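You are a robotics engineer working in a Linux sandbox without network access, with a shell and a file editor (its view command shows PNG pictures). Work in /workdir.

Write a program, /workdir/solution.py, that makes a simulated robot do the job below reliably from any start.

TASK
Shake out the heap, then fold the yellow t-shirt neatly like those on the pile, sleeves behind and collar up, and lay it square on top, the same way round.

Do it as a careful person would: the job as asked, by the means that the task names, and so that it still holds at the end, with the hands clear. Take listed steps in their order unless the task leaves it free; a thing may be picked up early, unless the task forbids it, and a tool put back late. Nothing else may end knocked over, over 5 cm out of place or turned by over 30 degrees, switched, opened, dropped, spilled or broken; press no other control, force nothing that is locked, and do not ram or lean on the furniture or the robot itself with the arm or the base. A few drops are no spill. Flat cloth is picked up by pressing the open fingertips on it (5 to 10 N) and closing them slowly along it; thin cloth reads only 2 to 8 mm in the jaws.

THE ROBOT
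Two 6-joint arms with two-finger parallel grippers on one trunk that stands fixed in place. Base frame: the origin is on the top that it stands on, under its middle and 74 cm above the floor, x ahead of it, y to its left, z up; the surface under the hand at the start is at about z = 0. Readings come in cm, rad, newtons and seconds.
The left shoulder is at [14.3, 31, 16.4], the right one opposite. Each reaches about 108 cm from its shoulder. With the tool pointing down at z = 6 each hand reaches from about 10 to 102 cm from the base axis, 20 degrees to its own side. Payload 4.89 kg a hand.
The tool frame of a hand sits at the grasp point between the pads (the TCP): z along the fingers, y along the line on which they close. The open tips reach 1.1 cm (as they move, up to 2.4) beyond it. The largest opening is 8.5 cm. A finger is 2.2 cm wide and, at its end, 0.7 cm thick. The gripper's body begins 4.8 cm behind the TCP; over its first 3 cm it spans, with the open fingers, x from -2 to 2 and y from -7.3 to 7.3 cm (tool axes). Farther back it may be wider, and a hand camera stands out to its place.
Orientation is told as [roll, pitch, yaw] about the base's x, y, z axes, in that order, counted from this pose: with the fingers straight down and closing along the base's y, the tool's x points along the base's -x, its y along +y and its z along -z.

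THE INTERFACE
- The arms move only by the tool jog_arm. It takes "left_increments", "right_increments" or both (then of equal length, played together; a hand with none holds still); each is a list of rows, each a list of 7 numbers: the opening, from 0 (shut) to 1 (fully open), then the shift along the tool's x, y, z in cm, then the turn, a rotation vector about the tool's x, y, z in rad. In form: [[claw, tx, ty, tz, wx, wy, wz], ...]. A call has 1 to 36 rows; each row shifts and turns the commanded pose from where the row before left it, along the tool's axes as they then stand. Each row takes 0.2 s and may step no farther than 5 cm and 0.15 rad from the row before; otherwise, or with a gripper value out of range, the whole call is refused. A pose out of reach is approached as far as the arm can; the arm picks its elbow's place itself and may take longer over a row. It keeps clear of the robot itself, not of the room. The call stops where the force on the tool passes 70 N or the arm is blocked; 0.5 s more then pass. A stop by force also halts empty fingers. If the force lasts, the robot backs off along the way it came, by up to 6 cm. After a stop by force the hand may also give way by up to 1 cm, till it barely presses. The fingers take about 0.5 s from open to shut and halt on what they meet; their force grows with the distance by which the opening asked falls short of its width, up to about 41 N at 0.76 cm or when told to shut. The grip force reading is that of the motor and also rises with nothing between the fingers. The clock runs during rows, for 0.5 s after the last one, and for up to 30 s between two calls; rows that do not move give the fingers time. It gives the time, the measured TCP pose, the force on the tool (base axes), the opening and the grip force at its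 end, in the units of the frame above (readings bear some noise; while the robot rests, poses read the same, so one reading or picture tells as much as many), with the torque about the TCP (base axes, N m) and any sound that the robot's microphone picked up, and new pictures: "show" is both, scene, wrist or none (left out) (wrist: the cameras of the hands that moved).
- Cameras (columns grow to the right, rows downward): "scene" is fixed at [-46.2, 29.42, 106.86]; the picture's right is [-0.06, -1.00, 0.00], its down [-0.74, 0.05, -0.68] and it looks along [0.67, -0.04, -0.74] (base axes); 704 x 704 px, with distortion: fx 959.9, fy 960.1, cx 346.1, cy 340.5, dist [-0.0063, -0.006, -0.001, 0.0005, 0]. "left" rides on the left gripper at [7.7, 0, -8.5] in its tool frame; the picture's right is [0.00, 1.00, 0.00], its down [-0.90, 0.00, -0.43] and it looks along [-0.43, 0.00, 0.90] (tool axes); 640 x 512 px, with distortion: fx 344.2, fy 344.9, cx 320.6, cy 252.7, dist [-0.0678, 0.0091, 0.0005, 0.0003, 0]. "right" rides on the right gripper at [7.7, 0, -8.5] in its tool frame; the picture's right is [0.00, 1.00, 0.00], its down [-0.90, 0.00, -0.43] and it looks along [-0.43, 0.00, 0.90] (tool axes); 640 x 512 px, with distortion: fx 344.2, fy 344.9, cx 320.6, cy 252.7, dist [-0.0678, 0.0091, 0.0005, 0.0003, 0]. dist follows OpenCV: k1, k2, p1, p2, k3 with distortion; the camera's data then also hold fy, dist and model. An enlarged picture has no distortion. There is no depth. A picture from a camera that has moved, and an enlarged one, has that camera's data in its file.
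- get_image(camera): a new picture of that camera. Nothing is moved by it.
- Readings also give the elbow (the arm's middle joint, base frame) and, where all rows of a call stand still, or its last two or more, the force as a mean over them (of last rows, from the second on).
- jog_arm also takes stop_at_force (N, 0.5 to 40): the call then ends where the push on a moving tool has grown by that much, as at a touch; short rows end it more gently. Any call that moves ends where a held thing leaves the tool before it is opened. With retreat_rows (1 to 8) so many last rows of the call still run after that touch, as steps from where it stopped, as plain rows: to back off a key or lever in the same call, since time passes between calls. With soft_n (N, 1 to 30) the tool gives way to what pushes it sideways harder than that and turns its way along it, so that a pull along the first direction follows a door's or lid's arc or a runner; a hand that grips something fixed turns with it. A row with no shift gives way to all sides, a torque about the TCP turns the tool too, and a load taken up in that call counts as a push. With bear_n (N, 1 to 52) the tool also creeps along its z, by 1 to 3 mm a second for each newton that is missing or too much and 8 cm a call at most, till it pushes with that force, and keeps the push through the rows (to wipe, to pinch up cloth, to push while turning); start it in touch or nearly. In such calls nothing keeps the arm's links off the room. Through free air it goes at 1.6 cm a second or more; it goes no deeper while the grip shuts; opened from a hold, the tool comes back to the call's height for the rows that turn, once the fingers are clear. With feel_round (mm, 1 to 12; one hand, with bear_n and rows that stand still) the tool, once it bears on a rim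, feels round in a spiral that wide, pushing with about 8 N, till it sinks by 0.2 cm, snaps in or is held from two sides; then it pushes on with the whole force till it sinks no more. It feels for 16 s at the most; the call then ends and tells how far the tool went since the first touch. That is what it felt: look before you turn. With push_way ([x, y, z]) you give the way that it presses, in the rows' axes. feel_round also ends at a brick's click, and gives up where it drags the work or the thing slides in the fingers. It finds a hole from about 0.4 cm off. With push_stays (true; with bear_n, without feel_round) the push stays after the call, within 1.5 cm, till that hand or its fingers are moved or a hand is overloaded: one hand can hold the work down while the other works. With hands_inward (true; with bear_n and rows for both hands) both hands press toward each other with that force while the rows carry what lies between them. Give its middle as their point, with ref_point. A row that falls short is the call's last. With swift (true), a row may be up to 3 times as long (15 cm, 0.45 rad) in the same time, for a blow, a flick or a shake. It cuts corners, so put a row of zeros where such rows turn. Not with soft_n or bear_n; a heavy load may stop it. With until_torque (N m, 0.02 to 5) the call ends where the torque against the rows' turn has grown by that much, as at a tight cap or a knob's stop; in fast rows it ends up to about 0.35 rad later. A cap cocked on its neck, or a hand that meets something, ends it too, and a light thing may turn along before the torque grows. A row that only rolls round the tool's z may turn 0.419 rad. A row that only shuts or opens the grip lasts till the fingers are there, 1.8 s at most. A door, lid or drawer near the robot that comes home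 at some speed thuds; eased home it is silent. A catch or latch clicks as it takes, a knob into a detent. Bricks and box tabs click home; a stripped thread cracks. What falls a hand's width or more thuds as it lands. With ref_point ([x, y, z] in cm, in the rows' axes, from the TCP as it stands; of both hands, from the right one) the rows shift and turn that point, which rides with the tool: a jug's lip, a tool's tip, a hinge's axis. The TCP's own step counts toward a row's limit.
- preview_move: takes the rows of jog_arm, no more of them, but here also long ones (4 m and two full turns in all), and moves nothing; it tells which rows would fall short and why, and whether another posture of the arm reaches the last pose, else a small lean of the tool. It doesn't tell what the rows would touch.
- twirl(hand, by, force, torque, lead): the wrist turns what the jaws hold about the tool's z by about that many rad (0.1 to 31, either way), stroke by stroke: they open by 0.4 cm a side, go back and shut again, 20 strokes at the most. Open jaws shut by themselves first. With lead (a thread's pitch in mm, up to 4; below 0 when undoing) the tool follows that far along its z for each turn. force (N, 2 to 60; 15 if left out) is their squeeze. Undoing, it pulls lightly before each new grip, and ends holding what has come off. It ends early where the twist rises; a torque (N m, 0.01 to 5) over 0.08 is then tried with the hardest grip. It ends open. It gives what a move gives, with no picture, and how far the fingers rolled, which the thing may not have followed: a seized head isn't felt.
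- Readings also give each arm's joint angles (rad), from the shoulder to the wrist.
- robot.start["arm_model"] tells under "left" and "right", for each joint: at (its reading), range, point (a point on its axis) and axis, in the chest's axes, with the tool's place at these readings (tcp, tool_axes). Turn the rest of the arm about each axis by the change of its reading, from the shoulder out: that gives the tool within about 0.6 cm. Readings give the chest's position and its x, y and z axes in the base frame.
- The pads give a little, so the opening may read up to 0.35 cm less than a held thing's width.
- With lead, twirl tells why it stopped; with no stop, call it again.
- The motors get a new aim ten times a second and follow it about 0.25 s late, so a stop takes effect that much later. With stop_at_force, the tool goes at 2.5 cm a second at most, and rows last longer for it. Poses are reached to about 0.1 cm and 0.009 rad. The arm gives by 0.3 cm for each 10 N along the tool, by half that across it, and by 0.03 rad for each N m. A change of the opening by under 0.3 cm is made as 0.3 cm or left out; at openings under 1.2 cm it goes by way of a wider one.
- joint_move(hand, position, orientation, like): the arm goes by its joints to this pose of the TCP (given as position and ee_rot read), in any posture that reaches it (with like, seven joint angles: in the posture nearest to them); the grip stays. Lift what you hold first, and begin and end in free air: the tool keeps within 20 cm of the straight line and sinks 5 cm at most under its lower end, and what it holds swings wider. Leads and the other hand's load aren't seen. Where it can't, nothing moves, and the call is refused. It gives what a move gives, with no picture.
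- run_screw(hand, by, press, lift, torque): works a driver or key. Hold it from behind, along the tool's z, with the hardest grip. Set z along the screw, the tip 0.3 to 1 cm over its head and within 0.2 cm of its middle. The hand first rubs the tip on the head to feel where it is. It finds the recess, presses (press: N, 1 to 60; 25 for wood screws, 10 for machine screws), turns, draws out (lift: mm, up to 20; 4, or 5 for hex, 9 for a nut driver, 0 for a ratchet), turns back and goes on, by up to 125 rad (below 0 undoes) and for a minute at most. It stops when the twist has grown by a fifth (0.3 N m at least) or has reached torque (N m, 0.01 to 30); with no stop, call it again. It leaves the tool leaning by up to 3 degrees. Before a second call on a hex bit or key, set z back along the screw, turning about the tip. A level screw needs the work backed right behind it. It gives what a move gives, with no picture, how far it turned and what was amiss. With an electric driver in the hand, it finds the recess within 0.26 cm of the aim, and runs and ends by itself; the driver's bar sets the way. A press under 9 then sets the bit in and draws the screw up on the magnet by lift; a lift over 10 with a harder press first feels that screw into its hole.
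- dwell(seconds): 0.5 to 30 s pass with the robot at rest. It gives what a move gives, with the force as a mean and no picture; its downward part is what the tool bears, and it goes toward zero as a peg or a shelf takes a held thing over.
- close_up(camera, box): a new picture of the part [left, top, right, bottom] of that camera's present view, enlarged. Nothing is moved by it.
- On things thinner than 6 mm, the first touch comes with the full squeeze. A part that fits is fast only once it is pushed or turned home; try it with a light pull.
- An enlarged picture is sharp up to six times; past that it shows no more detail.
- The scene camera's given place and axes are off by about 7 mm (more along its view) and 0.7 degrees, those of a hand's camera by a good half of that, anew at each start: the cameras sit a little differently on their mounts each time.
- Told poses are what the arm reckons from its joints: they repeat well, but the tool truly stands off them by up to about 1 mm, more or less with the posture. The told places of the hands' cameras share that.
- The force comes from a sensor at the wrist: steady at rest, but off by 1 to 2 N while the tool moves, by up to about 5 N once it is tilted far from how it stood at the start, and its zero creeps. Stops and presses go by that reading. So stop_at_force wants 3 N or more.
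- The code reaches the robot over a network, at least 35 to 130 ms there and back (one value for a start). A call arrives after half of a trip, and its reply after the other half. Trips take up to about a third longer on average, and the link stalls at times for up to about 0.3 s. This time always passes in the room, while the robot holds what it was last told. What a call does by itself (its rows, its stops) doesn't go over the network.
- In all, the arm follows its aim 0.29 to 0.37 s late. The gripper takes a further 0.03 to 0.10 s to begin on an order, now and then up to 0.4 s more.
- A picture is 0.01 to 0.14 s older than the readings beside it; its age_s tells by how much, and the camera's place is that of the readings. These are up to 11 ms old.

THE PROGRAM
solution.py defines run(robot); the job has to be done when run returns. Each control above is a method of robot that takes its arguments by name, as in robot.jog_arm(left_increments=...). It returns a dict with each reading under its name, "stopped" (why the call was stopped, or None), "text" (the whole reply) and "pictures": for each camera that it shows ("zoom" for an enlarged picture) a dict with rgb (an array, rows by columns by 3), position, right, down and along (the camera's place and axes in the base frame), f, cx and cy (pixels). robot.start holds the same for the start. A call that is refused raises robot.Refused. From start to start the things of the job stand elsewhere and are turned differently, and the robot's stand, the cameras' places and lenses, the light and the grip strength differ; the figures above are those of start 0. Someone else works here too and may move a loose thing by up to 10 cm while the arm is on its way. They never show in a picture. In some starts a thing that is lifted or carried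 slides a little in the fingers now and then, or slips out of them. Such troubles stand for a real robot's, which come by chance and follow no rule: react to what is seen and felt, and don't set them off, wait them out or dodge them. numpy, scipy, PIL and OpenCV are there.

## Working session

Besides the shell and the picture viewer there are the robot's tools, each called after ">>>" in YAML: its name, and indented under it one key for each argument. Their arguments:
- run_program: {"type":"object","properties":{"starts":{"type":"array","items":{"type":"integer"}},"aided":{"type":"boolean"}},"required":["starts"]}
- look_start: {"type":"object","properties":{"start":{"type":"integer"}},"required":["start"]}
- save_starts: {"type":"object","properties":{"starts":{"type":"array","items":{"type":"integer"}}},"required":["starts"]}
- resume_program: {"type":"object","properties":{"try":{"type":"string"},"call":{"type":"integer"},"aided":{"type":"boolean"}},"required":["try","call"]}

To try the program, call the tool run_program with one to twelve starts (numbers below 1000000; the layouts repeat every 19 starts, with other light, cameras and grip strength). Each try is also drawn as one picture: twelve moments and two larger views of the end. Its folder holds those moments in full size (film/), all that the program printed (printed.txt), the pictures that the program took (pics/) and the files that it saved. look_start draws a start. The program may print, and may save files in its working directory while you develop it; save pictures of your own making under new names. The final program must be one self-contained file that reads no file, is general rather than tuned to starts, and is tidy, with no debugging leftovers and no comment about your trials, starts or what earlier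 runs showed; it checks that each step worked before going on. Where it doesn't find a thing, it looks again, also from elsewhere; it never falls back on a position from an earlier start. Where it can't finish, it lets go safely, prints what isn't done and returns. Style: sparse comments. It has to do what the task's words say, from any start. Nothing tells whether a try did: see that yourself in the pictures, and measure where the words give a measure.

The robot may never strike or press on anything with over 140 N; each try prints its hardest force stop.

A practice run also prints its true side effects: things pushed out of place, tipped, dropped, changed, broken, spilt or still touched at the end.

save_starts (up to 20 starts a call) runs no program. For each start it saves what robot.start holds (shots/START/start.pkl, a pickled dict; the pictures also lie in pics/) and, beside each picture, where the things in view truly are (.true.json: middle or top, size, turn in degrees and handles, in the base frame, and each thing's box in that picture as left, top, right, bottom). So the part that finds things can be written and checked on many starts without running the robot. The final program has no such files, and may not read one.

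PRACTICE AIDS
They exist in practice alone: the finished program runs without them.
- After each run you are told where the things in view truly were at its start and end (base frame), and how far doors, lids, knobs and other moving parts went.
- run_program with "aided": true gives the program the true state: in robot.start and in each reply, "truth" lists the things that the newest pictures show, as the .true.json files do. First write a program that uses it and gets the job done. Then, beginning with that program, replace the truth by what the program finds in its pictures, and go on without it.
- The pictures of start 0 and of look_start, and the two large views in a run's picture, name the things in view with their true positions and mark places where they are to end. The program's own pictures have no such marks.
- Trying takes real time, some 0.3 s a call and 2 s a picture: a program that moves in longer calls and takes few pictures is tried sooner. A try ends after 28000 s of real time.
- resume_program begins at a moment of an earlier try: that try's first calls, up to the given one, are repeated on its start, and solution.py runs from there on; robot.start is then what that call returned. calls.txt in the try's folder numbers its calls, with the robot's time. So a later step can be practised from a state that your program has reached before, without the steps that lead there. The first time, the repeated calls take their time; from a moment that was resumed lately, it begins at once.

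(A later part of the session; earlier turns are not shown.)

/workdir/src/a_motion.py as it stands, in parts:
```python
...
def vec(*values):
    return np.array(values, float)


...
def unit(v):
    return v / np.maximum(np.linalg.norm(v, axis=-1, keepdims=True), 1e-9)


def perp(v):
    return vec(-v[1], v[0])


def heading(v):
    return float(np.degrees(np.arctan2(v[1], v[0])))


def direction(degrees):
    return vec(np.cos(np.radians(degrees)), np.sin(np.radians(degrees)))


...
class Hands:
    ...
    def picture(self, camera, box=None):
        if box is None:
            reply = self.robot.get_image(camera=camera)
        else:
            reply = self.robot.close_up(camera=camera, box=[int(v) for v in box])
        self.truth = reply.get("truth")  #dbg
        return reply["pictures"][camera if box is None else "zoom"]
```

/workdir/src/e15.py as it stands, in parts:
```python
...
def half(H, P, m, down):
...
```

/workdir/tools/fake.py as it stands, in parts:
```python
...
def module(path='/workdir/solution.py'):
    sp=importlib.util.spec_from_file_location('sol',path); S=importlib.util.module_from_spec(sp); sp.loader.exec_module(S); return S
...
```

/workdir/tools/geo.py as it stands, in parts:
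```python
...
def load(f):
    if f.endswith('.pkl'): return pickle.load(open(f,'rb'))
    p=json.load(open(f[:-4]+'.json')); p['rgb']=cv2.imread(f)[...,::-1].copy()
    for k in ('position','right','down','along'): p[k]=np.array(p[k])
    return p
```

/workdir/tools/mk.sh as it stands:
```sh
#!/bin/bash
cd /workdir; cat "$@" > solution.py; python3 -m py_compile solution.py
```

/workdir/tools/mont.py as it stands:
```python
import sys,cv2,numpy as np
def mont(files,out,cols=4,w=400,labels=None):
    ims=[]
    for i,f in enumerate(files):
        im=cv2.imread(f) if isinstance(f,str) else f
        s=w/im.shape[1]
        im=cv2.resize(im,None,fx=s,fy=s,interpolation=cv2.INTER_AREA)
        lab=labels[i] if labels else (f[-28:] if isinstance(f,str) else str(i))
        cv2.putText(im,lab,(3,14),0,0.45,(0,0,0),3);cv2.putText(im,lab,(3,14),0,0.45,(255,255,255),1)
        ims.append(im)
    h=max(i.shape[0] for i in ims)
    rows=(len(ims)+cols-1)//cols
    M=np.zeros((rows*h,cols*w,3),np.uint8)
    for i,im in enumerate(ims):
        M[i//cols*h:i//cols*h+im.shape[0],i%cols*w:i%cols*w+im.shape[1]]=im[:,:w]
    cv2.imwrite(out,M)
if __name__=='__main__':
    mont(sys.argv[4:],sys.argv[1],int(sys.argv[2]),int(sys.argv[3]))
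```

View /workdir/view/m1.png

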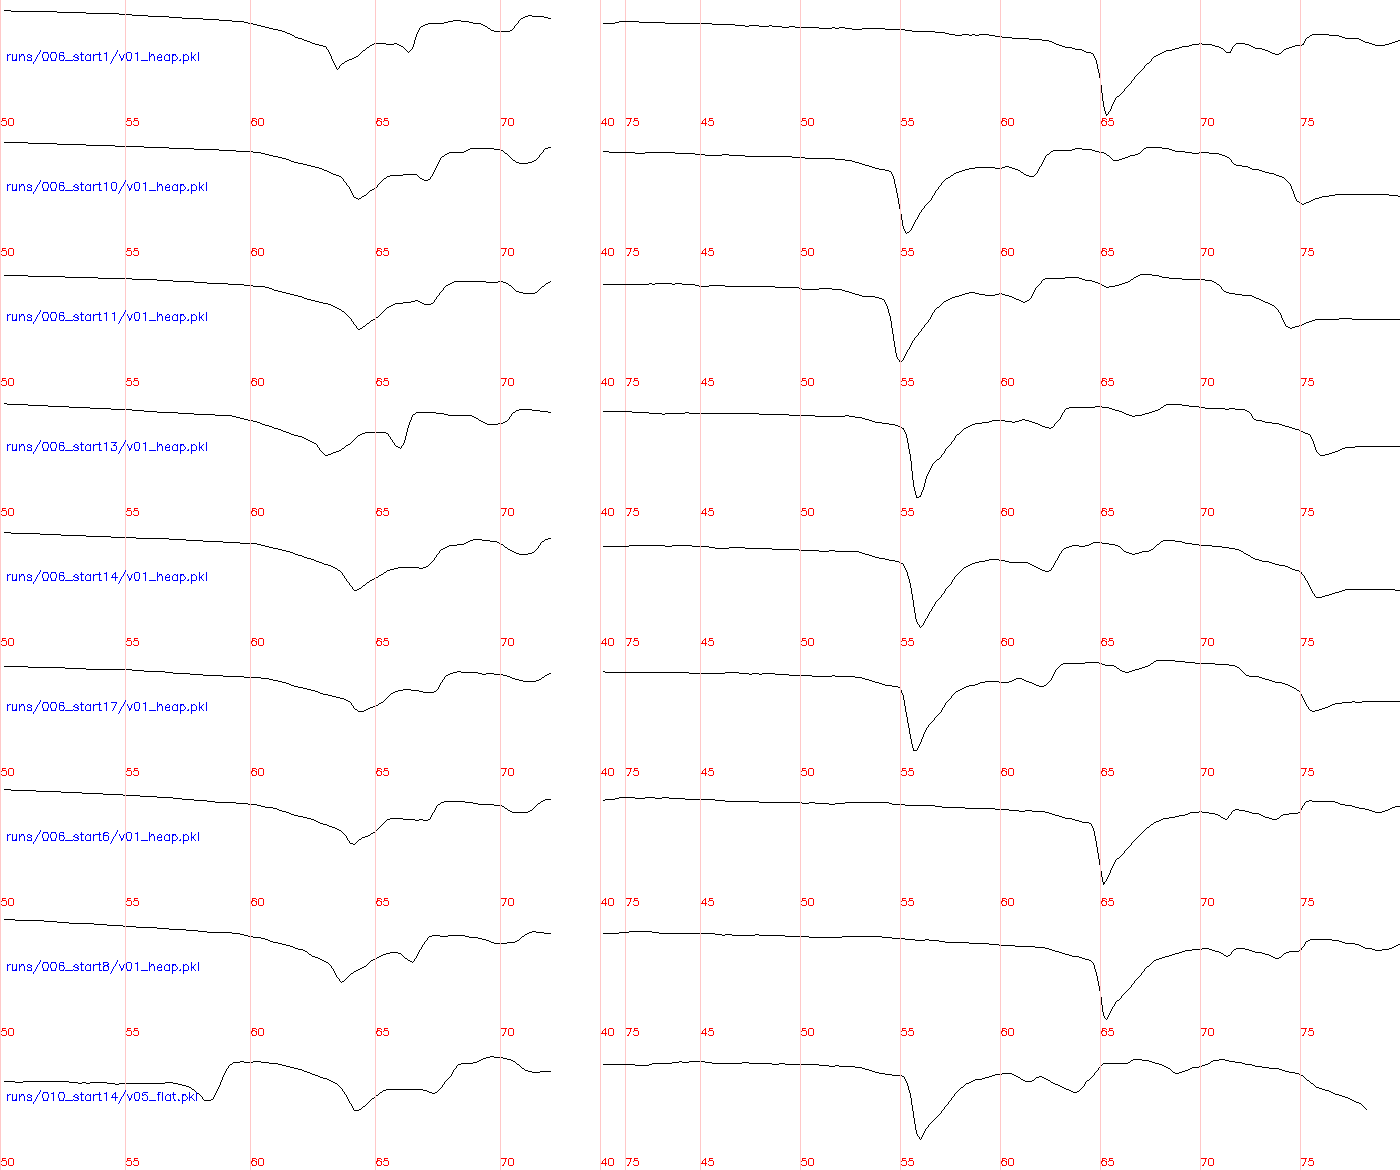

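```bash
cd /workdir; cp src/b_see.py src/b_see_old.py; cat > src/b_see.py <<'E'


# ---------------------------------------------------------------- seeing

def project(picture, points):
    d = np.asarray(points, float) - picture["position"]
    depth = np.maximum(d @ picture["along"], 1e-3)
    x, y = np.clip(d @ picture["right"] / depth, -2, 2), np.clip(d @ picture["down"] / depth, -2, 2)
    if picture.get("dist") is not None:
        k1, k2, p1, p2, k3 = picture["dist"]
        r = x * x + y * y
        gain = 1 + r * (k1 + r * (k2 + r * k3))
        x, y = x * gain + 2 * p1 * x * y + p2 * (r + 2 * x * x), y * gain + p1 * (r + 2 * y * y) + 2 * p2 * x * y
    return np.stack([picture["cx"] + picture["f"] * x, picture["cy"] + picture.get("fy", picture["f"]) * y], -1)


def tidy(mask, operation, radius):
    disk = cv2.getStructuringElement(cv2.MORPH_ELLIPSE, (2 * int(radius) + 1,) * 2)
    return cv2.morphologyEx(mask.astype(np.uint8), operation, disk) > 0


def largest(mask):
    count, labels, stats, _ = cv2.connectedComponentsWithStats(mask.astype(np.uint8))
    return labels == 1 + np.argmax(stats[1:, cv2.CC_STAT_AREA]) if count > 1 else mask


def along(points, step):
    """Evenly spaced points on a line through the given ones."""
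    points = np.asarray(points, float)
    run = np.r_[0, np.cumsum(np.linalg.norm(np.diff(points, axis=0), axis=1))]
    marks = np.linspace(0, run[-1], max(2, int(run[-1] / step) + 1))
    return np.stack([np.interp(marks, run, column) for column in points.T], -1)


class Frame:
    """Level coordinates (a, b): a along `axis` from `origin`, b to its left."""

    def __init__(self, origin, axis):
        self.origin, self.axis, self.side = np.asarray(origin, float), unit(axis), perp(unit(axis))

    def place(self, ab):
        return self.origin + np.asarray(ab, float) @ np.array([self.axis, self.side])

    def local(self, xy):
        return (np.asarray(xy) - self.origin) @ np.array([self.axis, self.side]).T

    def moved(self, a=0.0, b=0.0, degrees=0.0):
        return Frame(self.place((a, b)), direction(heading(self.axis) + degrees))


class Plan:
    """A picture redrawn as a map of the level plane at height z; x runs up the map and y to its left."""
    SCALE = 6
    CORNER = vec(72, 85)
    SIZE = (80, 145)

    def __init__(self, picture, z, walls):
        self.picture, self.z, self.eye = picture, z, np.asarray(picture["position"])
        rows, columns = np.indices((self.SIZE[0] * self.SCALE, self.SIZE[1] * self.SCALE))
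        self.xy = self.place(np.stack([columns, rows], -1))
        coarse = self.place(np.stack(np.meshgrid(*(np.arange(n) * self.SCALE + (self.SCALE - 1) / 2 for n in self.SIZE[::-1])), -1))
        uv = project(picture, np.dstack([coarse, np.full(self.SIZE, z)])).astype(np.float32)
        uv = cv2.resize(uv, None, fx=self.SCALE, fy=self.SCALE, interpolation=cv2.INTER_LINEAR)
        height, width = picture["rgb"].shape[:2]
        rgb = cv2.remap(np.ascontiguousarray(picture["rgb"]), uv[..., 0], uv[..., 1], cv2.INTER_LINEAR).astype(np.float32)
        self.seen = (uv[..., 0] > 1) & (uv[..., 0] < width - 2) & (uv[..., 1] > 1) & (uv[..., 1] < height - 2)
        self.table = self.seen & (self.xy[..., 0] > -4) & (self.xy < walls + 1).all(-1)
        smooth = cv2.GaussianBlur(rgb, (0, 0), 0.8) + 4
        some = smooth[::4, ::4][self.table[::4, ::4]]
        plain = some[(some.min(-1) > 0.55 * some.max(-1)) & (some[:, 1] > 70)]
        self.colour = smooth / (np.median(plain, 0) if len(plain) > 50 else np.ones(3) * smooth.max()).astype(np.float32)

    def place(self, pixels):
        return self.CORNER - np.asarray(pixels, float)[..., ::-1] / self.SCALE

    def pixel(self, xy):
        return ((self.CORNER - np.asarray(xy)) * self.SCALE)[..., ::-1]

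    def sample(self, image, xy):
        where = np.moveaxis(self.pixel(xy)[..., ::-1], -1, 0)
        return ndimage.map_coordinates(np.asarray(image, np.float32), where, order=1, mode="nearest")

    def yellow(self):
        red, green, blue = np.moveaxis(self.colour, -1, 0)
        return tidy(self.table & (blue < 0.55 * green) & (red < 1.6 * green) & (green > 0.14), cv2.MORPH_OPEN, 1)

    def cloth(self):
        """The yellow shirt with its print, or None."""
        yellow = self.yellow()
        yellow &= largest(tidy(yellow, cv2.MORPH_CLOSE, self.SCALE))
        if yellow.sum() < 60 * self.SCALE ** 2:
            return None
        dark = (self.colour[..., 1] < 0.5) & tidy(yellow, cv2.MORPH_CLOSE, 3 * self.SCALE)
        whole = largest(tidy(yellow | dark, cv2.MORPH_CLOSE, 1))
        blots = tidy(dark & ~yellow, cv2.MORPH_OPEN, 0.6 * self.SCALE)
        return Shape(self, largest(tidy(yellow | blots, cv2.MORPH_CLOSE, 1) & whole), blots)

    def coloured(self):
        """The largest patch of one strong colour other than the shirt's, or None."""
        tint = np.log(self.colour)
        tint -= tint.mean(-1, keepdims=True)
        strong = self.table & (np.linalg.norm(tint, axis=-1) > 0.3) & (self.colour.max(-1) > 0.25) & ~tidy(self.yellow(), cv2.MORPH_DILATE, 3)
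        patch = largest(tidy(strong, cv2.MORPH_OPEN, self.SCALE))
        if patch.sum() < 80 * self.SCALE ** 2:
            return None
        hue = np.median(tint[patch], 0)
        share = tint @ (hue / (hue @ hue))
        alike = self.table & (share > 0.5) & (np.linalg.norm(tint - share[..., None] * hue, axis=-1) < 0.3) & (self.colour.max(-1) > 0.2)
        return Shape(self, largest(tidy(alike & tidy(patch, cv2.MORPH_DILATE, self.SCALE), cv2.MORPH_OPEN, 3)))

    def walls(self):
        """Where the table ends ahead and to the left: at a dark joint, or else where the view ends."""
        light = np.where(self.seen & ~tidy(self.yellow(), cv2.MORPH_DILATE, 6), np.log(self.colour.mean(-1)), np.nan)[::-1, ::-1]
        x, y = self.xy[::-1, 0, 0], self.xy[0, ::-1, 1]
        ends = []
        for places, strip in ((x, light[:, (y > -25) & (y < 40)]), (y, light[(x > 22) & (x < 56)].T)):
            usable = (places > 45) & (np.isfinite(strip).mean(1) > 0.2)
            places, profile = places[usable], np.nanmedian(strip[usable], 1)
            depth = ndimage.grey_closing(profile, 3 * self.SCALE) - profile
            first = np.argmax(depth > 0.1)
            ends.append(places[first + np.argmax(depth[first:first + 9])] if depth.max() > 0.1 else places[-1])
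        return vec(*ends)


class Shape:
    """A patch on a plan."""

    def __init__(self, plan, mask, blots=None):
        contour = max(cv2.findContours(mask.astype(np.uint8), cv2.RETR_EXTERNAL, cv2.CHAIN_APPROX_NONE)[0], key=len)
        self.plan, self.mask = plan, cv2.fillPoly(np.zeros(mask.shape, np.uint8), [contour], 1) > 0
        edge = ndimage.gaussian_filter1d(plan.place(contour[:, 0]), 1.2, axis=0, mode="wrap")
        self.outline = along(np.vstack([edge, edge[:1]]), 0.25)[:-1]
        self.points = plan.xy[::2, ::2][self.mask[::2, ::2]]
        self.area, self.middle = self.mask.sum() / plan.SCALE ** 2, self.points.mean(0)
        self.blots = None if blots is None else plan.xy[blots & self.mask]
        self.whole = plan.sample(tidy(plan.seen, cv2.MORPH_ERODE, 3), self.outline).min() > 0.5
        inner, outer = (cv2.distanceTransform(m.astype(np.uint8), cv2.DIST_L2, 5) for m in (self.mask, ~self.mask))
        self.depth = (inner - outer) / plan.SCALE

    def inside(self, xy):
        """How far places lie within the outline."""
        return self.plan.sample(self.depth, xy)

    def nearest(self, xy):
        return self.outline[np.argmin(np.linalg.norm(self.outline - xy, axis=1))]

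    def inward(self, xy, radius=4.0):
        return unit(self.points[np.linalg.norm(self.points - xy, axis=1) < radius].mean(0) - xy)

    def farthest(self, way):
        return self.outline[np.argmax(self.outline @ way)]

    def fit(self, frame, model, scale=0.5):
        """The frame, shifted and turned so that the model's points lie on the outline."""
        return frame.moved(*least_squares(lambda m: self.inside(frame.moved(*m).place(model)), np.zeros(3), loss="cauchy",
                                          f_scale=scale, diff_step=None, x_scale=(1, 1, 3), max_nfev=20).x)


# ---------------------------------------------------------------- the shirt and the pile

# Half the outline of the flat shirt as (a, b): a down from the line of the neck points, b to the side.
NAPE, NECK, SHOULDER, CUFF, CUFF_END, ARMPIT, HEM = (np.array(p, float) for p in (
    (1.6, 0), (0, 5.5), (5.3, 14.8), (13, 25.5), (21, 19.4), (19, 16.6), (47, 16.9)))


def mirrored(ab, side):
    return np.asarray(ab) * (1, side)


def both_sides(ab):
    return np.vstack([ab, mirrored(ab, -1)])


COLLAR = both_sides(along([NAPE, (1.2, 3), NECK, NECK + 0.65 * (SHOULDER - NECK)], 0.7))
SLEEVE = along([NECK + 0.7 * (SHOULDER - NECK), SHOULDER, CUFF, CUFF_END], 1.2)
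BODY = both_sides(along([ARMPIT + (3, 0), HEM - (3, 0)], 1.5))


def find_collar(shape):
    """The frame of the neck where the outline shows the collar between two shoulders, or None."""
    outline, found = shape.outline, []
    for i in range(0, len(outline), 2):
        ahead = np.roll(outline, -i, 0)[:70]
        j = np.argmax(np.linalg.norm(ahead - ahead[0], axis=1) > 2 * NECK[1])
        if j:
            found.append(Frame((ahead[0] + ahead[j]) / 2, perp(ahead[j] - ahead[0])))

    def misfit(frames):
        def off(model, most):
            return np.minimum(np.abs(shape.inside(np.array([f.place(model) for f in frames]))), most).mean(1)
        return off(COLLAR, 2) + 0.15 * np.minimum(off(SLEEVE, 3), off(mirrored(SLEEVE, -1), 3))

    found = [shape.fit(found[i], COLLAR) for i in np.argsort(misfit(found))[:4]]
    scores = misfit(found)
    best = found[np.argmin(scores)]
    best.score = scores.min()  #dbg
    return best if scores.min() < COLLAR_LIMIT else None


COLLAR_LIMIT = 9


class Pile:
    """The top shirt of the pile: its frame (from the middle towards the collar), length, width and height."""

    def __init__(self, shape, top):
        middle, _, angle = cv2.minAreaRect(shape.outline.astype(np.float32))
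        frames = [Frame(middle, direction(angle + turn)) for turn in (0, 90, 180, 270)]
        frame = max(frames, key=lambda f: self.collar_likeness(shape, f))
        for _ in range(2):
            a, b = frame.local(shape.outline).T
            flank = (a > 0.8 * a.min()) & (a < 0.55 * a.max())
            sides = [np.polyfit(a[flank & (s * b > 0)], b[flank & (s * b > 0)], 1) for s in (1, -1)]
            slope, shift = np.mean(sides, 0)
            rear, front = np.median(a[(a < 0) & (np.abs(b) < 0.7 * b.max())]), np.percentile(a, 98.5)
            frame = frame.moved((rear + front) / 2, shift, np.degrees(slope))
        self.frame, self.length, self.width, self.top, self.shape = frame, front - rear, sides[0][1] - sides[1][1], top, shape

    @staticmethod
    def collar_likeness(shape, frame):
        """Seams across the middle of this end, and sloping shoulders beside them."""
        reach = frame.local(shape.outline).max(0)
        a, b = np.meshgrid(np.linspace(reach[0] - 7.5, reach[0] - 2, 34), np.linspace(-3, 3, 15))
        light = np.log(shape.plan.sample(shape.plan.colour.mean(-1), frame.place(np.dstack([a, b])))).mean(0)
        corners = shape.inside(frame.place(both_sides([reach - 1])))
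        return 20 * (ndimage.grey_closing(light, 12) - light).max() - corners.mean()

    def outside(self, points):
        """Distance of points in space from the pile."""
        beyond = np.abs(self.frame.local(points[..., :2])) - vec(self.length, self.width) / 2
        beyond = np.concatenate([beyond, points[..., 2:] - self.top], -1)
        return np.linalg.norm(np.maximum(beyond, 0), axis=-1) + np.minimum(beyond.max(-1), 0)
E
cat > /tmp/t1.py <<'E'
import sys,glob,pickle,time; sys.path.insert(0,'/workdir/tools')
from fake import *
from mont import mont
import cv2
S=module(); ims=[];labs=[]
fs=sorted(glob.glob('runs/006_*/v05*.pkl'))+sorted(glob.glob('runs/00[5789]_*/v*flat.pkl')+glob.glob('runs/010*/v*flat.pkl')+glob.glob('runs/01[17]*/v*side.pkl')+glob.glob('runs/01*/v*half.pkl'))+sorted(glob.glob('runs/006_*/v0[1-4]*.pkl'))
for f in fs:
    p=pickle.load(open(f,'rb')); t=time.time(); P=S.Plan(p,0.6,S.vec(64,66)); t1=time.time(); sh=P.cloth(); t2=time.time()
    if sh is None: continue
    F=S.find_collar(sh); t3=time.time()
    N=[x['neck'] for x in p['truth'] if 'neck' in x]
    err=np.linalg.norm(F.place(S.NAPE)-N[0][:2]) if N else -1
    print(f[5:],'area %d blots %.0f score %.2f err %.1f'%(sh.area,len(sh.blots)/36,F.score,err),'t %.2f %.2f %.2f'%(t1-t,t2-t1,t3-t2), S.Plan(p,0,S.vec(99,99)).walls().round(1) if 'heap' in f or 'spread' in f else '')
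    im=np.clip(P.colour*190,0,255).astype(np.uint8)[...,::-1].copy()
    cv2.polylines(im,[P.pixel(sh.outline).round().astype(np.int32)],True,(0,160,0))
    for q in F.place(np.vstack([S.COLLAR,S.both_sides(S.SLEEVE)])): cv2.circle(im,tuple(P.pixel(q).round().astype(int).tolist()),1,(255,0,255),-1)
    ims.append(im[20:430,200:680]); labs.append(f[5:]+' %.2f'%F.score)
mont(ims[:12],'view/m1.png',4,480,labs)
E
tools/mk.sh src/a_motion.py src/b_see.py; python /tmp/t1.py
```

```text
006_start1/v05_spread.pkl area 923 blots 0 score 0.55 err 0.6 t 0.08 0.06 0.08 [59.8 65.3]
006_start10/v05_spread.pkl area 945 blots 0 score 0.52 err 0.9 t 0.07 0.05 0.05 [64.3 55.3]
006_start11/v05_spread.pkl area 533 blots 0 score 0.99 err 14.7 t 0.05 0.05 0.05 [64.3 55. ]
006_start13/v05_spread.pkl area 279 blots 3 score 0.92 err 15.9 t 0.04 0.05 0.05 [54.8 56.2]
006_start14/v05_spread.pkl area 949 blots 1 score 0.54 err 1.1 t 0.05 0.05 0.06 [64.3 56.2]
006_start17/v05_spread.pkl area 340 blots 3 score 0.86 err 16.4 t 0.04 0.05 0.04 [64.3 55.8]
006_start6/v05_spread.pkl area 854 blots 0 score 0.61 err 10.2 t 0.04 0.05 0.06 [64. 65.]
006_start8/v05_spread.pkl area 946 blots 0 score 0.59 err 10.8 t 0.04 0.05 0.06 [59.5 65.3]
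007_start14/v07_flat.pkl area 1366 blots 0 score 0.93 err 12.8 t 0.04 0.05 0.05 
008_start14/v08_flat.pkl area 205 blots 13 score 1.02 err 6.7 t 0.04 0.05 0.05 
009_start14/v01_flat.pkl area 1492 blots 0 score 0.51 err 1.0 t 0.05 0.05 0.05 
010_start14/v05_flat.pkl area 1528 blots 0 score 0.36 err 0.5 t 0.04 0.05 0.08 
011_start14/v03_side.pkl area 1210 blots 0 score 0.58 err 0.7 t 0.04 0.05 0.07 
011_start14/v06_side.pkl area 868 blots 30 score 0.86 err 0.7 t 0.04 0.05 0.07 
012_start14/v04_half.pkl area 943 blots 0 score 0.77 err 0.8 t 0.04 0.05 0.07 Traceback (most recent call last):
  File "/tmp/t1.py", line 11, in <module>
    N=[x['neck'] for x in p['truth'] if 'neck' in x]
                          ~^^^^^^^^^
KeyError: 'truth'
```

View /workdir/view/m1.png

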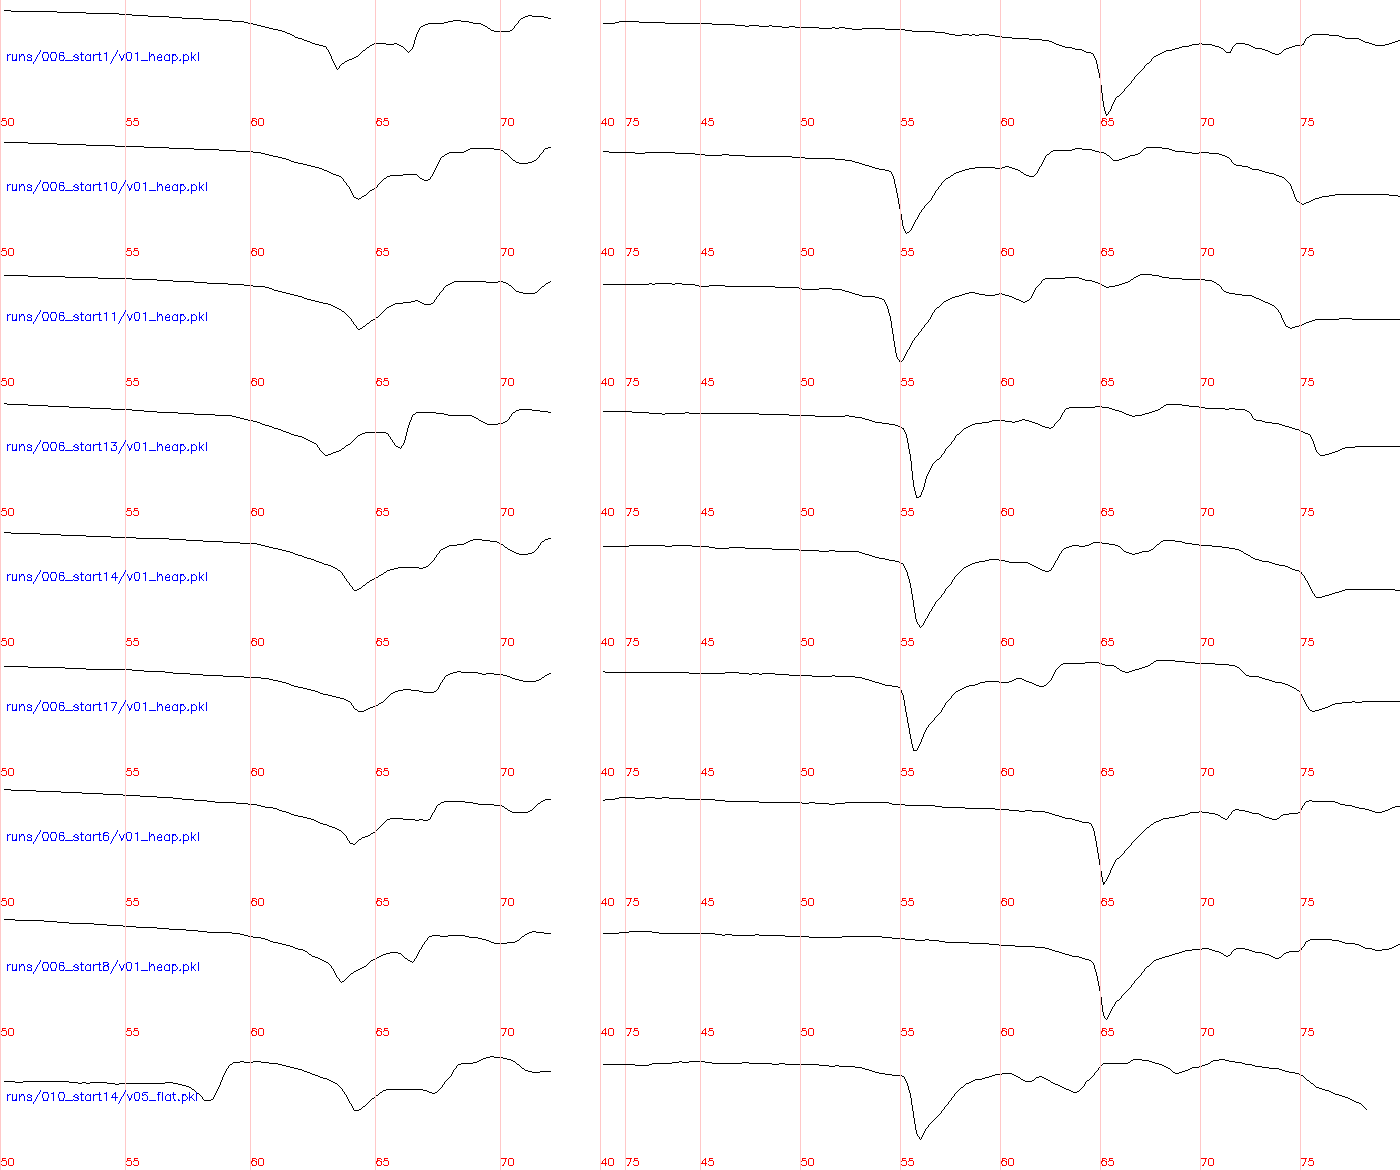

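```bash
cd /workdir; sed -i "s/p\['truth'\] if/(p.get('truth') or []) if/; s/mont(ims\[:12\].*/mont([ims[i] for i in (0,1,4,6,7,8,10,11)],'view\/m1.png',3,640,[labs[i] for i in (0,1,4,6,7,8,10,11)])/; s/im\[20:430,200:680\]/im[60:370,220:600]/" /tmp/t1.py; python /tmp/t1.py | tail -42 | cut -c1-100
```

```text
012_start14/v04_half.pkl area 943 blots 0 score 0.77 err 0.8 t 0.05 0.05 0.06 
012_start14/v05_half.pkl area 466 blots 14 score 1.15 err -1.0 t 0.04 0.05 0.06 
014_start14/v09_half.pkl area 434 blots 0 score 0.99 err 1.9 t 0.04 0.05 0.05 
014_start14/v10_half.pkl area 336 blots 0 score 1.09 err -1.0 t 0.04 0.05 0.03 
015_start14/v02_half.pkl area 494 blots 0 score 0.85 err 0.6 t 0.05 0.04 0.06 
016_start14/v05_half.pkl area 432 blots 30 score 0.89 err 13.4 t 0.05 0.06 0.06 
016_start14/v06_half.pkl area 344 blots 30 score 1.12 err -1.0 t 0.05 0.05 0.05 
017_start14/v01_side.pkl area 1108 blots 0 score 0.61 err 12.0 t 0.03 0.03 0.05 
017_start14/v02_side.pkl area 781 blots 0 score 1.05 err 0.7 t 0.05 0.05 0.06 
017_start14/v03_half.pkl area 378 blots 0 score 1.06 err 0.6 t 0.04 0.05 0.05 
006_start1/v01_heap.pkl area 270 blots 2 score 0.83 err 15.8 t 0.05 0.04 0.05 [63.5 65.3]
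006_start1/v02_line.pkl area 401 blots 43 score 1.05 err 18.9 t 0.04 0.05 0.06 
006_start1/v03_line.pkl area 603 blots 0 score 0.80 err 12.2 t 0.04 0.05 0.07 
006_start1/v04_line.pkl area 727 blots 0 score 0.90 err 1.2 t 0.04 0.06 0.05 
006_start10/v01_heap.pkl area 275 blots 3 score 0.82 err 15.4 t 0.04 0.05 0.05 [64.3 55.3]
006_start10/v02_line.pkl area 428 blots 44 score 0.89 err 11.0 t 0.04 0.05 0.05 
006_start10/v03_line.pkl area 703 blots 33 score 0.54 err 28.7 t 0.04 0.05 0.06 
006_start10/v04_line.pkl area 839 blots 28 score 0.72 err 17.0 t 0.05 0.05 0.05 
006_start11/v01_heap.pkl area 272 blots 4 score 1.01 err 14.8 t 0.05 0.06 0.07 [64.3 55. ]
006_start11/v02_line.pkl area 418 blots 44 score 0.88 err 19.3 t 0.05 0.05 0.07 
006_start11/v03_line.pkl area 435 blots 35 score 0.83 err 19.5 t 0.05 0.05 0.05 
006_start11/v04_line.pkl area 415 blots 2 score 0.86 err 6.5 t 0.04 0.05 0.05 
006_start13/v01_heap.pkl area 279 blots 4 score 0.91 err 16.4 t 0.04 0.05 0.05 [63. 56.]
006_start13/v02_line.pkl area 406 blots 42 score 0.95 err 14.9 t 0.04 0.05 0.07 
006_start13/v03_line.pkl area 663 blots 22 score 0.60 err 26.4 t 0.04 0.05 0.06 
006_start13/v04_line.pkl area 662 blots 29 score 0.76 err 28.3 t 0.07 0.06 0.09 
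006_start14/v01_heap.pkl area 270 blots 2 score 0.82 err 15.0 t 0.06 0.06 0.06 [64.2 56. ]
006_start14/v02_line.pkl area 460 blots 38 score 0.76 err 23.0 t 0.06 0.05 0.03 
006_start14/v03_line.pkl area 667 blots 20 score 0.71 err 13.5 t 0.04 0.05 0.07 
006_start14/v04_line.pkl area 796 blots 13 score 1.04 err 9.2 t 0.04 0.05 0.08 
006_start17/v01_heap.pkl area 272 blots 1 score 0.80 err 14.9 t 0.05 0.05 0.06 [64.3 55.7]
006_start17/v02_line.pkl area 395 blots 46 score 0.63 err 18.8 t 0.03 0.04 0.05 
006_start17/v03_line.pkl area 615 blots 30 score 0.79 err 13.6 t 0.05 0.05 0.06 
006_start17/v04_line.pkl area 611 blots 27 score 0.84 err 16.0 t 0.05 0.05 0.06 
006_start6/v01_heap.pkl area 266 blots 2 score 0.82 err 14.8 t 0.04 0.05 0.04 [64.2 65.2]
006_start6/v02_line.pkl area 414 blots 45 score 0.80 err 23.0 t 0.05 0.05 0.05 
006_start6/v03_line.pkl area 628 blots 33 score 1.09 err 7.2 t 0.04 0.05 0.05 
006_start6/v04_line.pkl area 739 blots 20 score 0.87 err 6.2 t 0.05 0.05 0.06 
006_start8/v01_heap.pkl area 263 blots 4 score 0.98 err 8.2 t 0.04 0.05 0.07 [63.7 65.3]
006_start8/v02_line.pkl area 383 blots 40 score 1.05 err 8.1 t 0.04 0.05 0.07 
006_start8/v03_line.pkl area 533 blots 17 score 0.55 err 25.2 t 0.04 0.05 0.07 
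006_start8/v04_line.pkl area 752 blots 0 score 0.77 err 19.9 t 0.04 0.05 0.07 
```

View /workdir/view/m1.png

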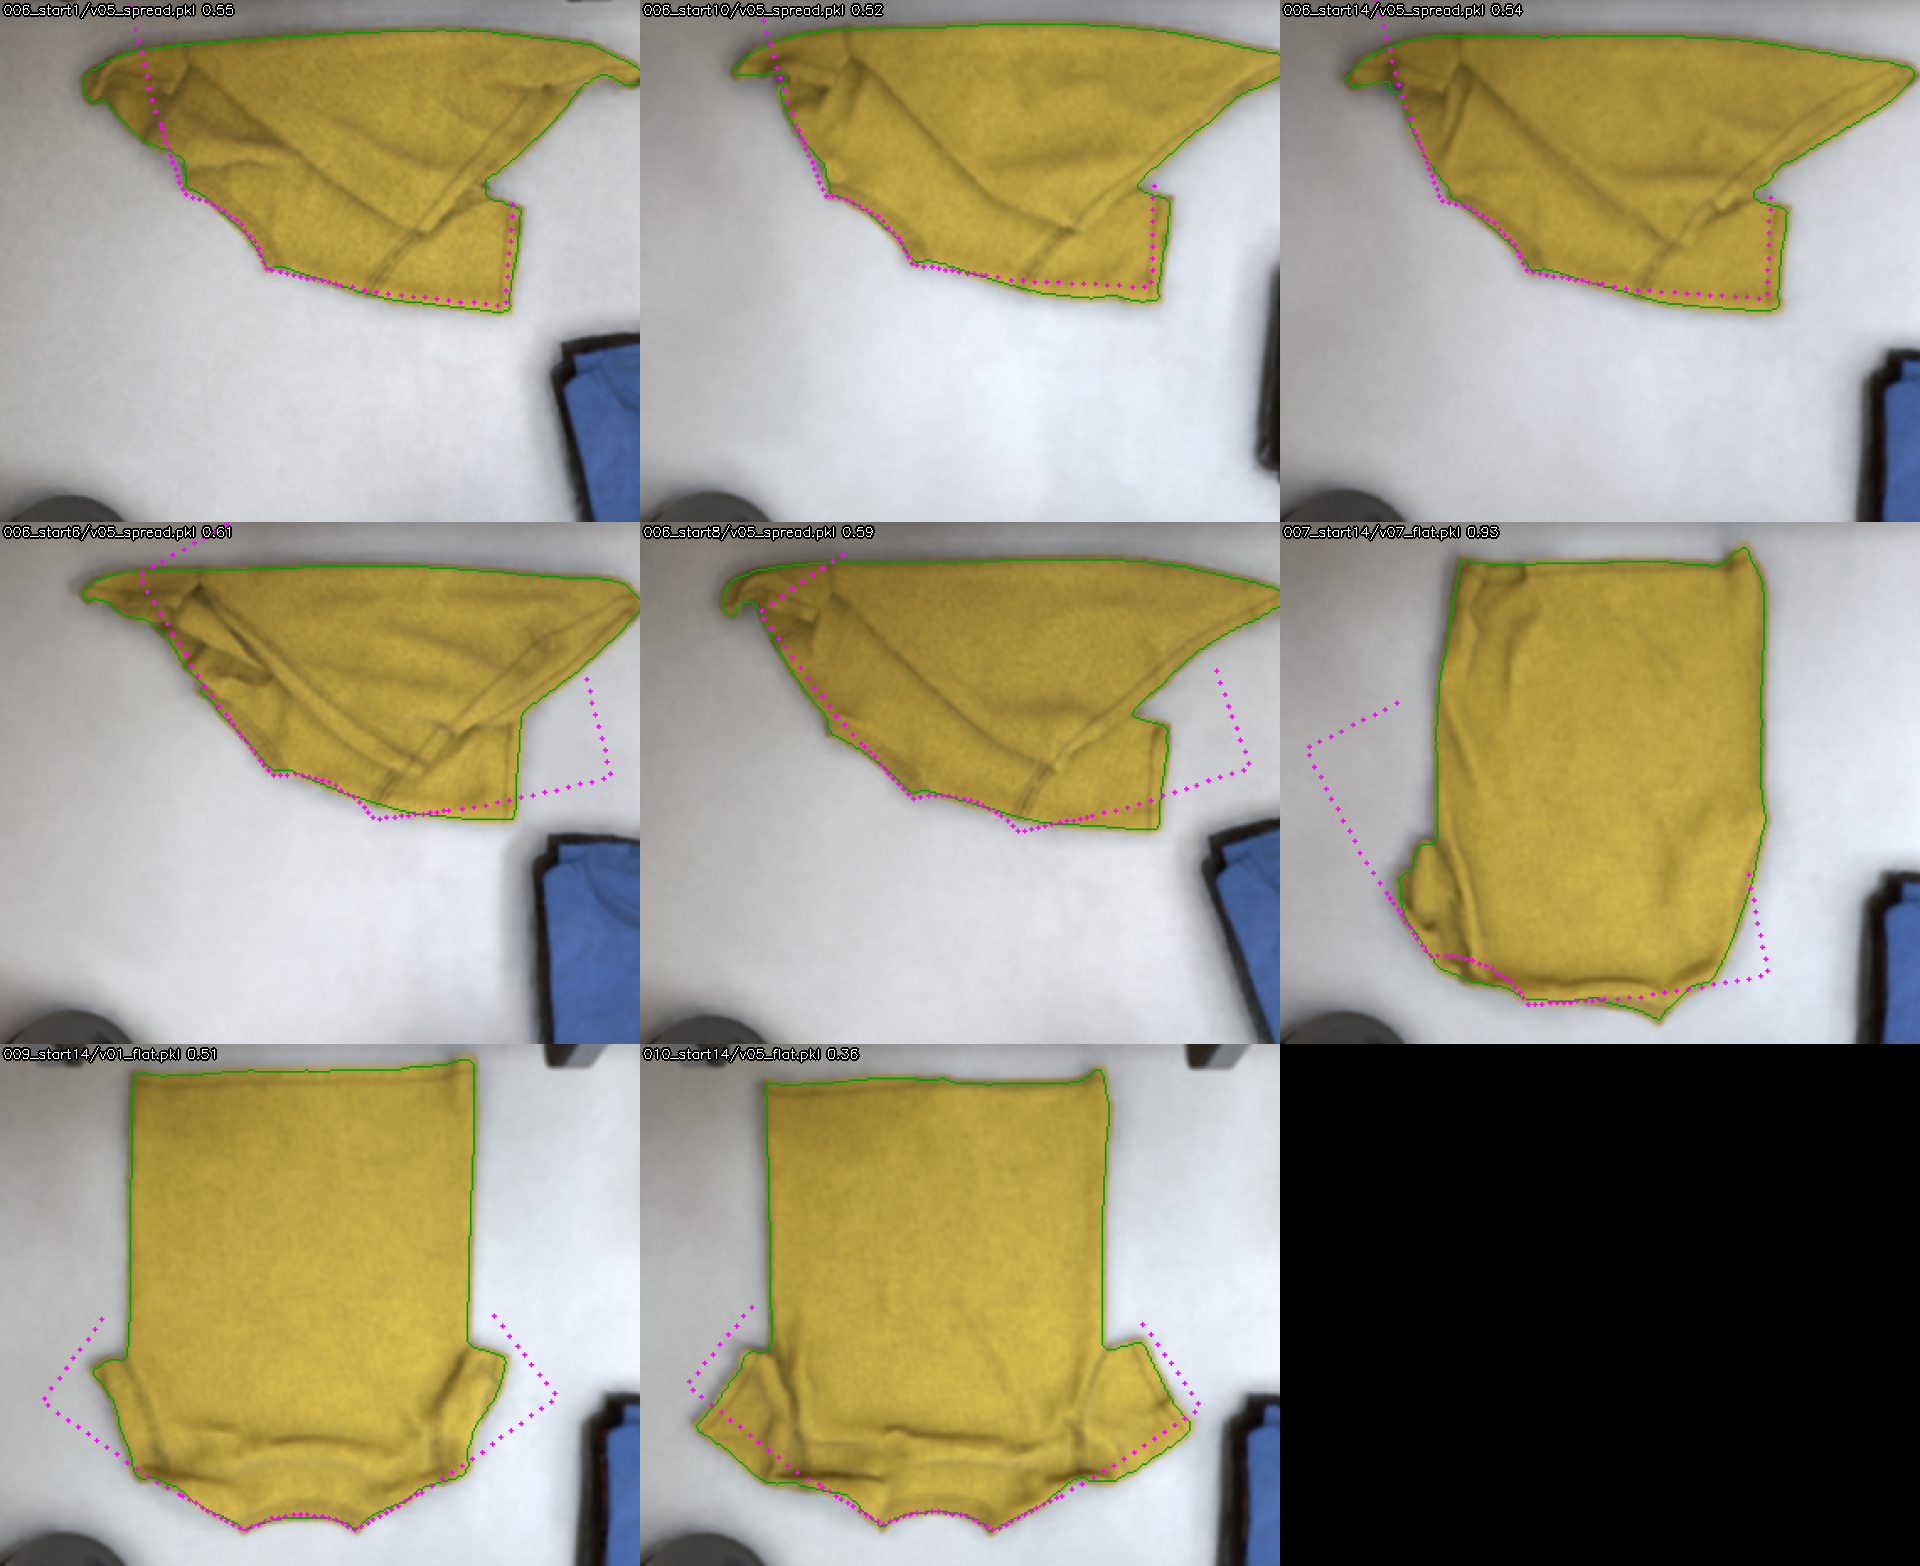

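```bash
cd /workdir; python - <<'E'
s=open('src/b_see.py').read()
a=s.index("# Half the outline of the flat shirt"); b=s.index("class Pile:")
s=s[:a]+'''# Half the outline of the flat shirt as (a, b): a down from the line of the neck points, b to the side.
NAPE, NECK, SHOULDER, CUFF, CUFF_END, ARMPIT, HEM = (np.array(p, float) for p in (
    (1.6, 0), (0, 5.5), (5.7, 15.4), (13.5, 26.2), (21.4, 20.2), (19, 16.6), (47, 16.9)))


def mirrored(ab, side):
    return np.asarray(ab) * (1, side)


def both_sides(ab):
    return np.vstack([ab, mirrored(ab, -1)])


COLLAR = both_sides(along([NAPE, (1.2, 3), NECK, NECK + 0.65 * (SHOULDER - NECK)], 0.7))
ARM = np.vstack([along([(0.9, 2.5), NECK, NECK + 0.3 * (SHOULDER - NECK)], 0.5),
                 along([NECK, SHOULDER, CUFF, CUFF + 0.7 * (CUFF_END - CUFF)], 1.0)])
BODY = both_sides(along([ARMPIT + (3, 0), HEM - (3, 0)], 1.5))


def find_neck(shape):
    """The frame of the neck, from the collar or from one shoulder with its sleeve, and that sleeve's side; or None."""
    found = [(*shape.match(COLLAR, NECK, mirrored(NECK, -1)), 0),
             (*shape.match(ARM, CUFF, NECK), 1),
             (*shape.match(mirrored(ARM, -1), mirrored(NECK, -1), mirrored(CUFF, -1)), -1)]
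    print("    neck fits", [round(float(f[0]), 2) for f in found])  #dbg
    misfit, frame, side = min(found, key=lambda f: f[0])
    return (frame, side) if misfit < NECK_LIMIT else None


NECK_LIMIT = 9


def find_shoulders(shape, frame, side):
    """The ends of the shoulders, by side, found along the outline from the neck points; or None."""
    outline, sharpness = shape.outline, shape.sharpness()
    first = side or 1
    necks = {first: shape.corner(frame.place(mirrored(NECK, first)), 1.5)}
    ahead = (necks[first] + first * np.arange(70)) % len(outline)
    ahead = ahead[np.abs(np.linalg.norm(outline[ahead] - outline[ahead[0]], axis=1) - 2 * NECK[1]) < 2.2]
    if not len(ahead):
        return None
    necks[-first] = ahead[np.argmax(sharpness[ahead])]
    ends = {}
    for s, neck in necks.items():
        way = outline[(neck - s * np.arange(90)) % len(outline)]
        ends[s] = way[np.argmax(np.linalg.norm(way - way[0], axis=1) > np.linalg.norm(SHOULDER - NECK) - 1.1)]
    return ends if 22 < np.linalg.norm(ends[1] - ends[-1]) < 33 else None


'''+s[b:]
a=s.index("    def fit(self, frame"); b=s.index("# ---------------------------------------------------------------- the shirt")
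s=s[:a]+'''    def sharpness(self, span=6):
        """How far the outline turns outward at each of its points."""
        before, after = unit(self.outline - np.roll(self.outline, span, 0)), unit(np.roll(self.outline, -span, 0) - self.outline)
        return np.arctan2(before[:, 0] * after[:, 1] - before[:, 1] * after[:, 0], (before * after).sum(1))

    def corner(self, xy, radius):
        """Index of the sharpest point of the outline near a place."""
        off = np.linalg.norm(self.outline - xy, axis=1)
        return int(np.argmax(np.where(off < off.min() + radius, self.sharpness(), -9)))

    def fit(self, frame, model):
        """The frame, shifted and turned so that the model's points lie on the outline."""
        change = least_squares(lambda m: self.inside(frame.moved(*(m - 10)).place(model)), np.full(3, 10.0), loss="cauchy",
                               f_scale=0.7, diff_step=0.01, x_scale=(1, 1, 3), max_nfev=15).x
        return frame.moved(*(change - 10))

    def match(self, model, first, second):
        """Misfit and frame of the best place for a piece of outline that runs counterclockwise through two given points."""
        span, frames = np.linalg.norm(second - first), []
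        for i in range(0, len(self.outline), 2):
            ahead = np.roll(self.outline, -i, 0)[:int(6 * span)]
            j = np.argmax(np.linalg.norm(ahead - ahead[0], axis=1) > span)
            axis = direction(heading(ahead[j] - ahead[0]) - heading(second - first))
            frames.append(Frame(ahead[0], axis).moved(*-first))

        def misfit(frames):
            return np.sqrt((np.minimum(np.abs(self.inside(np.array([f.place(model) for f in frames]))), 2) ** 2).mean(1))

        frames = [self.fit(frames[i], model) for i in np.argsort(misfit(frames))[:4]]
        scores = misfit(frames)
        return scores.min(), frames[np.argmin(scores)]


'''+s[b:]
s=s.replace('''        self.outline = along(np.vstack([edge, edge[:1]]), 0.25)[:-1]
''','''        edge = edge[::1 if cv2.contourArea(edge.astype(np.float32), True) > 0 else -1]
        self.outline = along(np.vstack([edge, edge[:1]]), 0.25)[:-1]
''')
open('src/b_see.py','w').write(s)
E
cat > /tmp/t1.py <<'E'
import sys,glob,pickle,time; sys.path.insert(0,'/workdir/tools')
from fake import *
from mont import mont
import cv2
S=module(); ims=[];labs=[]
fs=sorted(glob.glob('runs/006_*/v05*.pkl'))+sorted(glob.glob('runs/00[5789]_*/v*flat.pkl')+glob.glob('runs/010*/v*flat.pkl')+glob.glob('runs/01[17]*/v*side.pkl'))+sorted(glob.glob('runs/006_*/v0[2-4]*.pkl'))
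for f in fs:
    p=pickle.load(open(f,'rb')); P=S.Plan(p,0.6,S.vec(64,66)); sh=P.cloth(); t2=time.time()
    if sh is None: continue
    print(f[5:],end=' '); F,side=S.find_neck(sh); t3=time.time(); E=S.find_shoulders(sh,F,side)
    N=[x['neck'] for x in (p.get('truth') or []) if 'neck' in x]
    err=np.linalg.norm(F.place(S.NAPE)-N[0][:2]) if N else -1
    print('      area %d side %d err %.1f'%(sh.area,side,err),'t %.2f'%(t3-t2), E and np.linalg.norm(E[1]-E[-1]).round(1))
    im=np.clip(P.colour*190,0,255).astype(np.uint8)[...,::-1].copy()
    cv2.polylines(im,[P.pixel(sh.outline).round().astype(np.int32)],True,(0,160,0))
    for q in F.place(S.mirrored(S.ARM,side) if side else S.COLLAR): cv2.circle(im,tuple(P.pixel(q).round().astype(int).tolist()),1,(255,0,255),-1)
    for s,q in (E or {}).items(): cv2.circle(im,tuple(P.pixel(q).round().astype(int).tolist()),4,(0,0,255) if s>0 else (255,0,0),1)
    ims.append(im[60:370,220:600]); labs.append(f[5:])
K=(0,1,4,6,7,8,10,11)
mont([ims[i] for i in K],'view/m1.png',4,480,[labs[i] for i in K])
E
tools/mk.sh src/a_motion.py src/b_see.py; python /tmp/t1.py | paste - - | sed 's/  */ /g'
```

```text
006_start1/v05_spread.pkl neck fits [0.64, 0.65, 0.21]	 area 923 side -1 err 0.7 t 0.17 31.0
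006_start10/v05_spread.pkl neck fits [0.41, 0.53, 0.28]	 area 945 side -1 err 1.8 t 0.17 29.7
006_start11/v05_spread.pkl neck fits [0.78, 0.69, 0.71]	 area 533 side 1 err 17.9 t 0.16 None
006_start13/v05_spread.pkl neck fits [0.72, 1.17, 1.26]	 area 279 side 0 err 15.9 t 0.13 None
006_start14/v05_spread.pkl neck fits [0.44, 0.58, 0.27]	 area 949 side -1 err 1.8 t 0.17 29.6
006_start17/v05_spread.pkl neck fits [0.65, 0.53, 0.78]	 area 340 side 1 err 7.2 t 0.15 None
006_start6/v05_spread.pkl neck fits [0.54, 0.66, 0.34]	 area 854 side -1 err 1.9 t 0.18 29.8
006_start8/v05_spread.pkl neck fits [0.55, 0.57, 0.36]	 area 946 side -1 err 2.0 t 0.19 29.1
007_start14/v07_flat.pkl neck fits [0.47, 0.52, 0.69]	 area 1366 side 0 err 2.0 t 0.16 29.7
008_start14/v08_flat.pkl neck fits [0.94, 1.54, 1.35]	 area 205 side 0 err 7.1 t 0.14 None
009_start14/v01_flat.pkl neck fits [0.27, 0.61, 0.59]	 area 1492 side 0 err 1.0 t 0.16 29.5
010_start14/v05_flat.pkl neck fits [0.23, 0.58, 0.58]	 area 1528 side 0 err 0.5 t 0.15 29.1
011_start14/v03_side.pkl neck fits [0.43, 0.35, 0.37]	 area 1210 side 1 err 43.2 t 0.14 24.9
011_start14/v06_side.pkl neck fits [0.65, 0.55, 0.61]	 area 868 side 1 err 16.9 t 0.14 31.6
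017_start14/v01_side.pkl neck fits [0.36, 0.54, 0.6]	 area 1108 side 0 err 12.2 t 0.14 29.2
017_start14/v02_side.pkl neck fits [0.92, 0.56, 0.62]	 area 781 side 1 err 18.5 t 0.14 30.9
006_start1/v02_line.pkl neck fits [0.9, 0.87, 0.51]	 area 401 side -1 err 26.0 t 0.13 None
006_start1/v03_line.pkl neck fits [0.49, 0.82, 0.85]	 area 603 side 0 err 27.9 t 0.16 None
006_start1/v04_line.pkl neck fits [0.83, 0.62, 0.75]	 area 727 side 1 err 6.8 t 0.17 None
006_start10/v02_line.pkl neck fits [0.68, 0.53, 0.68]	 area 428 side 1 err 1.8 t 0.13 22.5
006_start10/v03_line.pkl neck fits [0.42, 0.74, 0.62]	 area 703 side 0 err 28.7 t 0.15 29.5
006_start10/v04_line.pkl neck fits [1.17, 0.49, 0.76]	 area 839 side 1 err 14.8 t 0.20 31.3
006_start11/v02_line.pkl neck fits [0.83, 0.65, 0.72]	 area 418 side 1 err 6.1 t 0.20 None
006_start11/v03_line.pkl neck fits [0.68, 0.57, 0.65]	 area 435 side 1 err 6.4 t 0.16 22.6
006_start11/v04_line.pkl neck fits [0.57, 0.6, 0.78]	 area 415 side 0 err 8.3 t 0.13 None
006_start13/v02_line.pkl neck fits [0.84, 0.47, 0.52]	 area 406 side 1 err 4.9 t 0.09 None
006_start13/v03_line.pkl neck fits [0.5, 0.81, 0.72]	 area 663 side 0 err 26.1 t 0.15 24.6
006_start13/v04_line.pkl neck fits [0.66, 0.74, 0.74]	 area 662 side 0 err 26.1 t 0.15 23.6
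006_start14/v02_line.pkl neck fits [0.55, 0.57, 0.66]	 area 460 side 0 err 23.0 t 0.13 26.1
006_start14/v03_line.pkl neck fits [0.42, 0.8, 0.64]	 area 667 side 0 err 19.9 t 0.18 27.8
006_start14/v04_line.pkl neck fits [0.85, 0.39, 0.75]	 area 796 side 1 err 16.7 t 0.17 31.6
006_start17/v02_line.pkl neck fits [0.41, 0.57, 0.61]	 area 395 side 0 err 18.9 t 0.14 27.5
006_start17/v03_line.pkl neck fits [0.67, 0.48, 0.71]	 area 615 side 1 err 17.3 t 0.20 31.3
006_start17/v04_line.pkl neck fits [0.69, 0.47, 0.73]	 area 611 side 1 err 18.3 t 0.15 32.7
006_start6/v02_line.pkl neck fits [0.87, 0.58, 0.83]	 area 414 side 1 err 4.8 t 0.13 None
006_start6/v03_line.pkl neck fits [0.97, 0.8, 0.47]	 area 628 side -1 err 18.3 t 0.17 30.0
006_start6/v04_line.pkl neck fits [0.63, 0.38, 0.52]	 area 739 side 1 err 14.6 t 0.12 32.5
006_start8/v02_line.pkl neck fits [0.74, 0.71, 0.58]	 area 383 side -1 err 26.2 t 0.16 None
006_start8/v03_line.pkl neck fits [0.53, 0.9, 0.83]	 area 533 side 0 err 25.2 t 0.16 23.3
006_start8/v04_line.pkl neck fits [0.7, 0.41, 0.7]	 area 752 side 1 err 15.3 t 0.20 32.5
```

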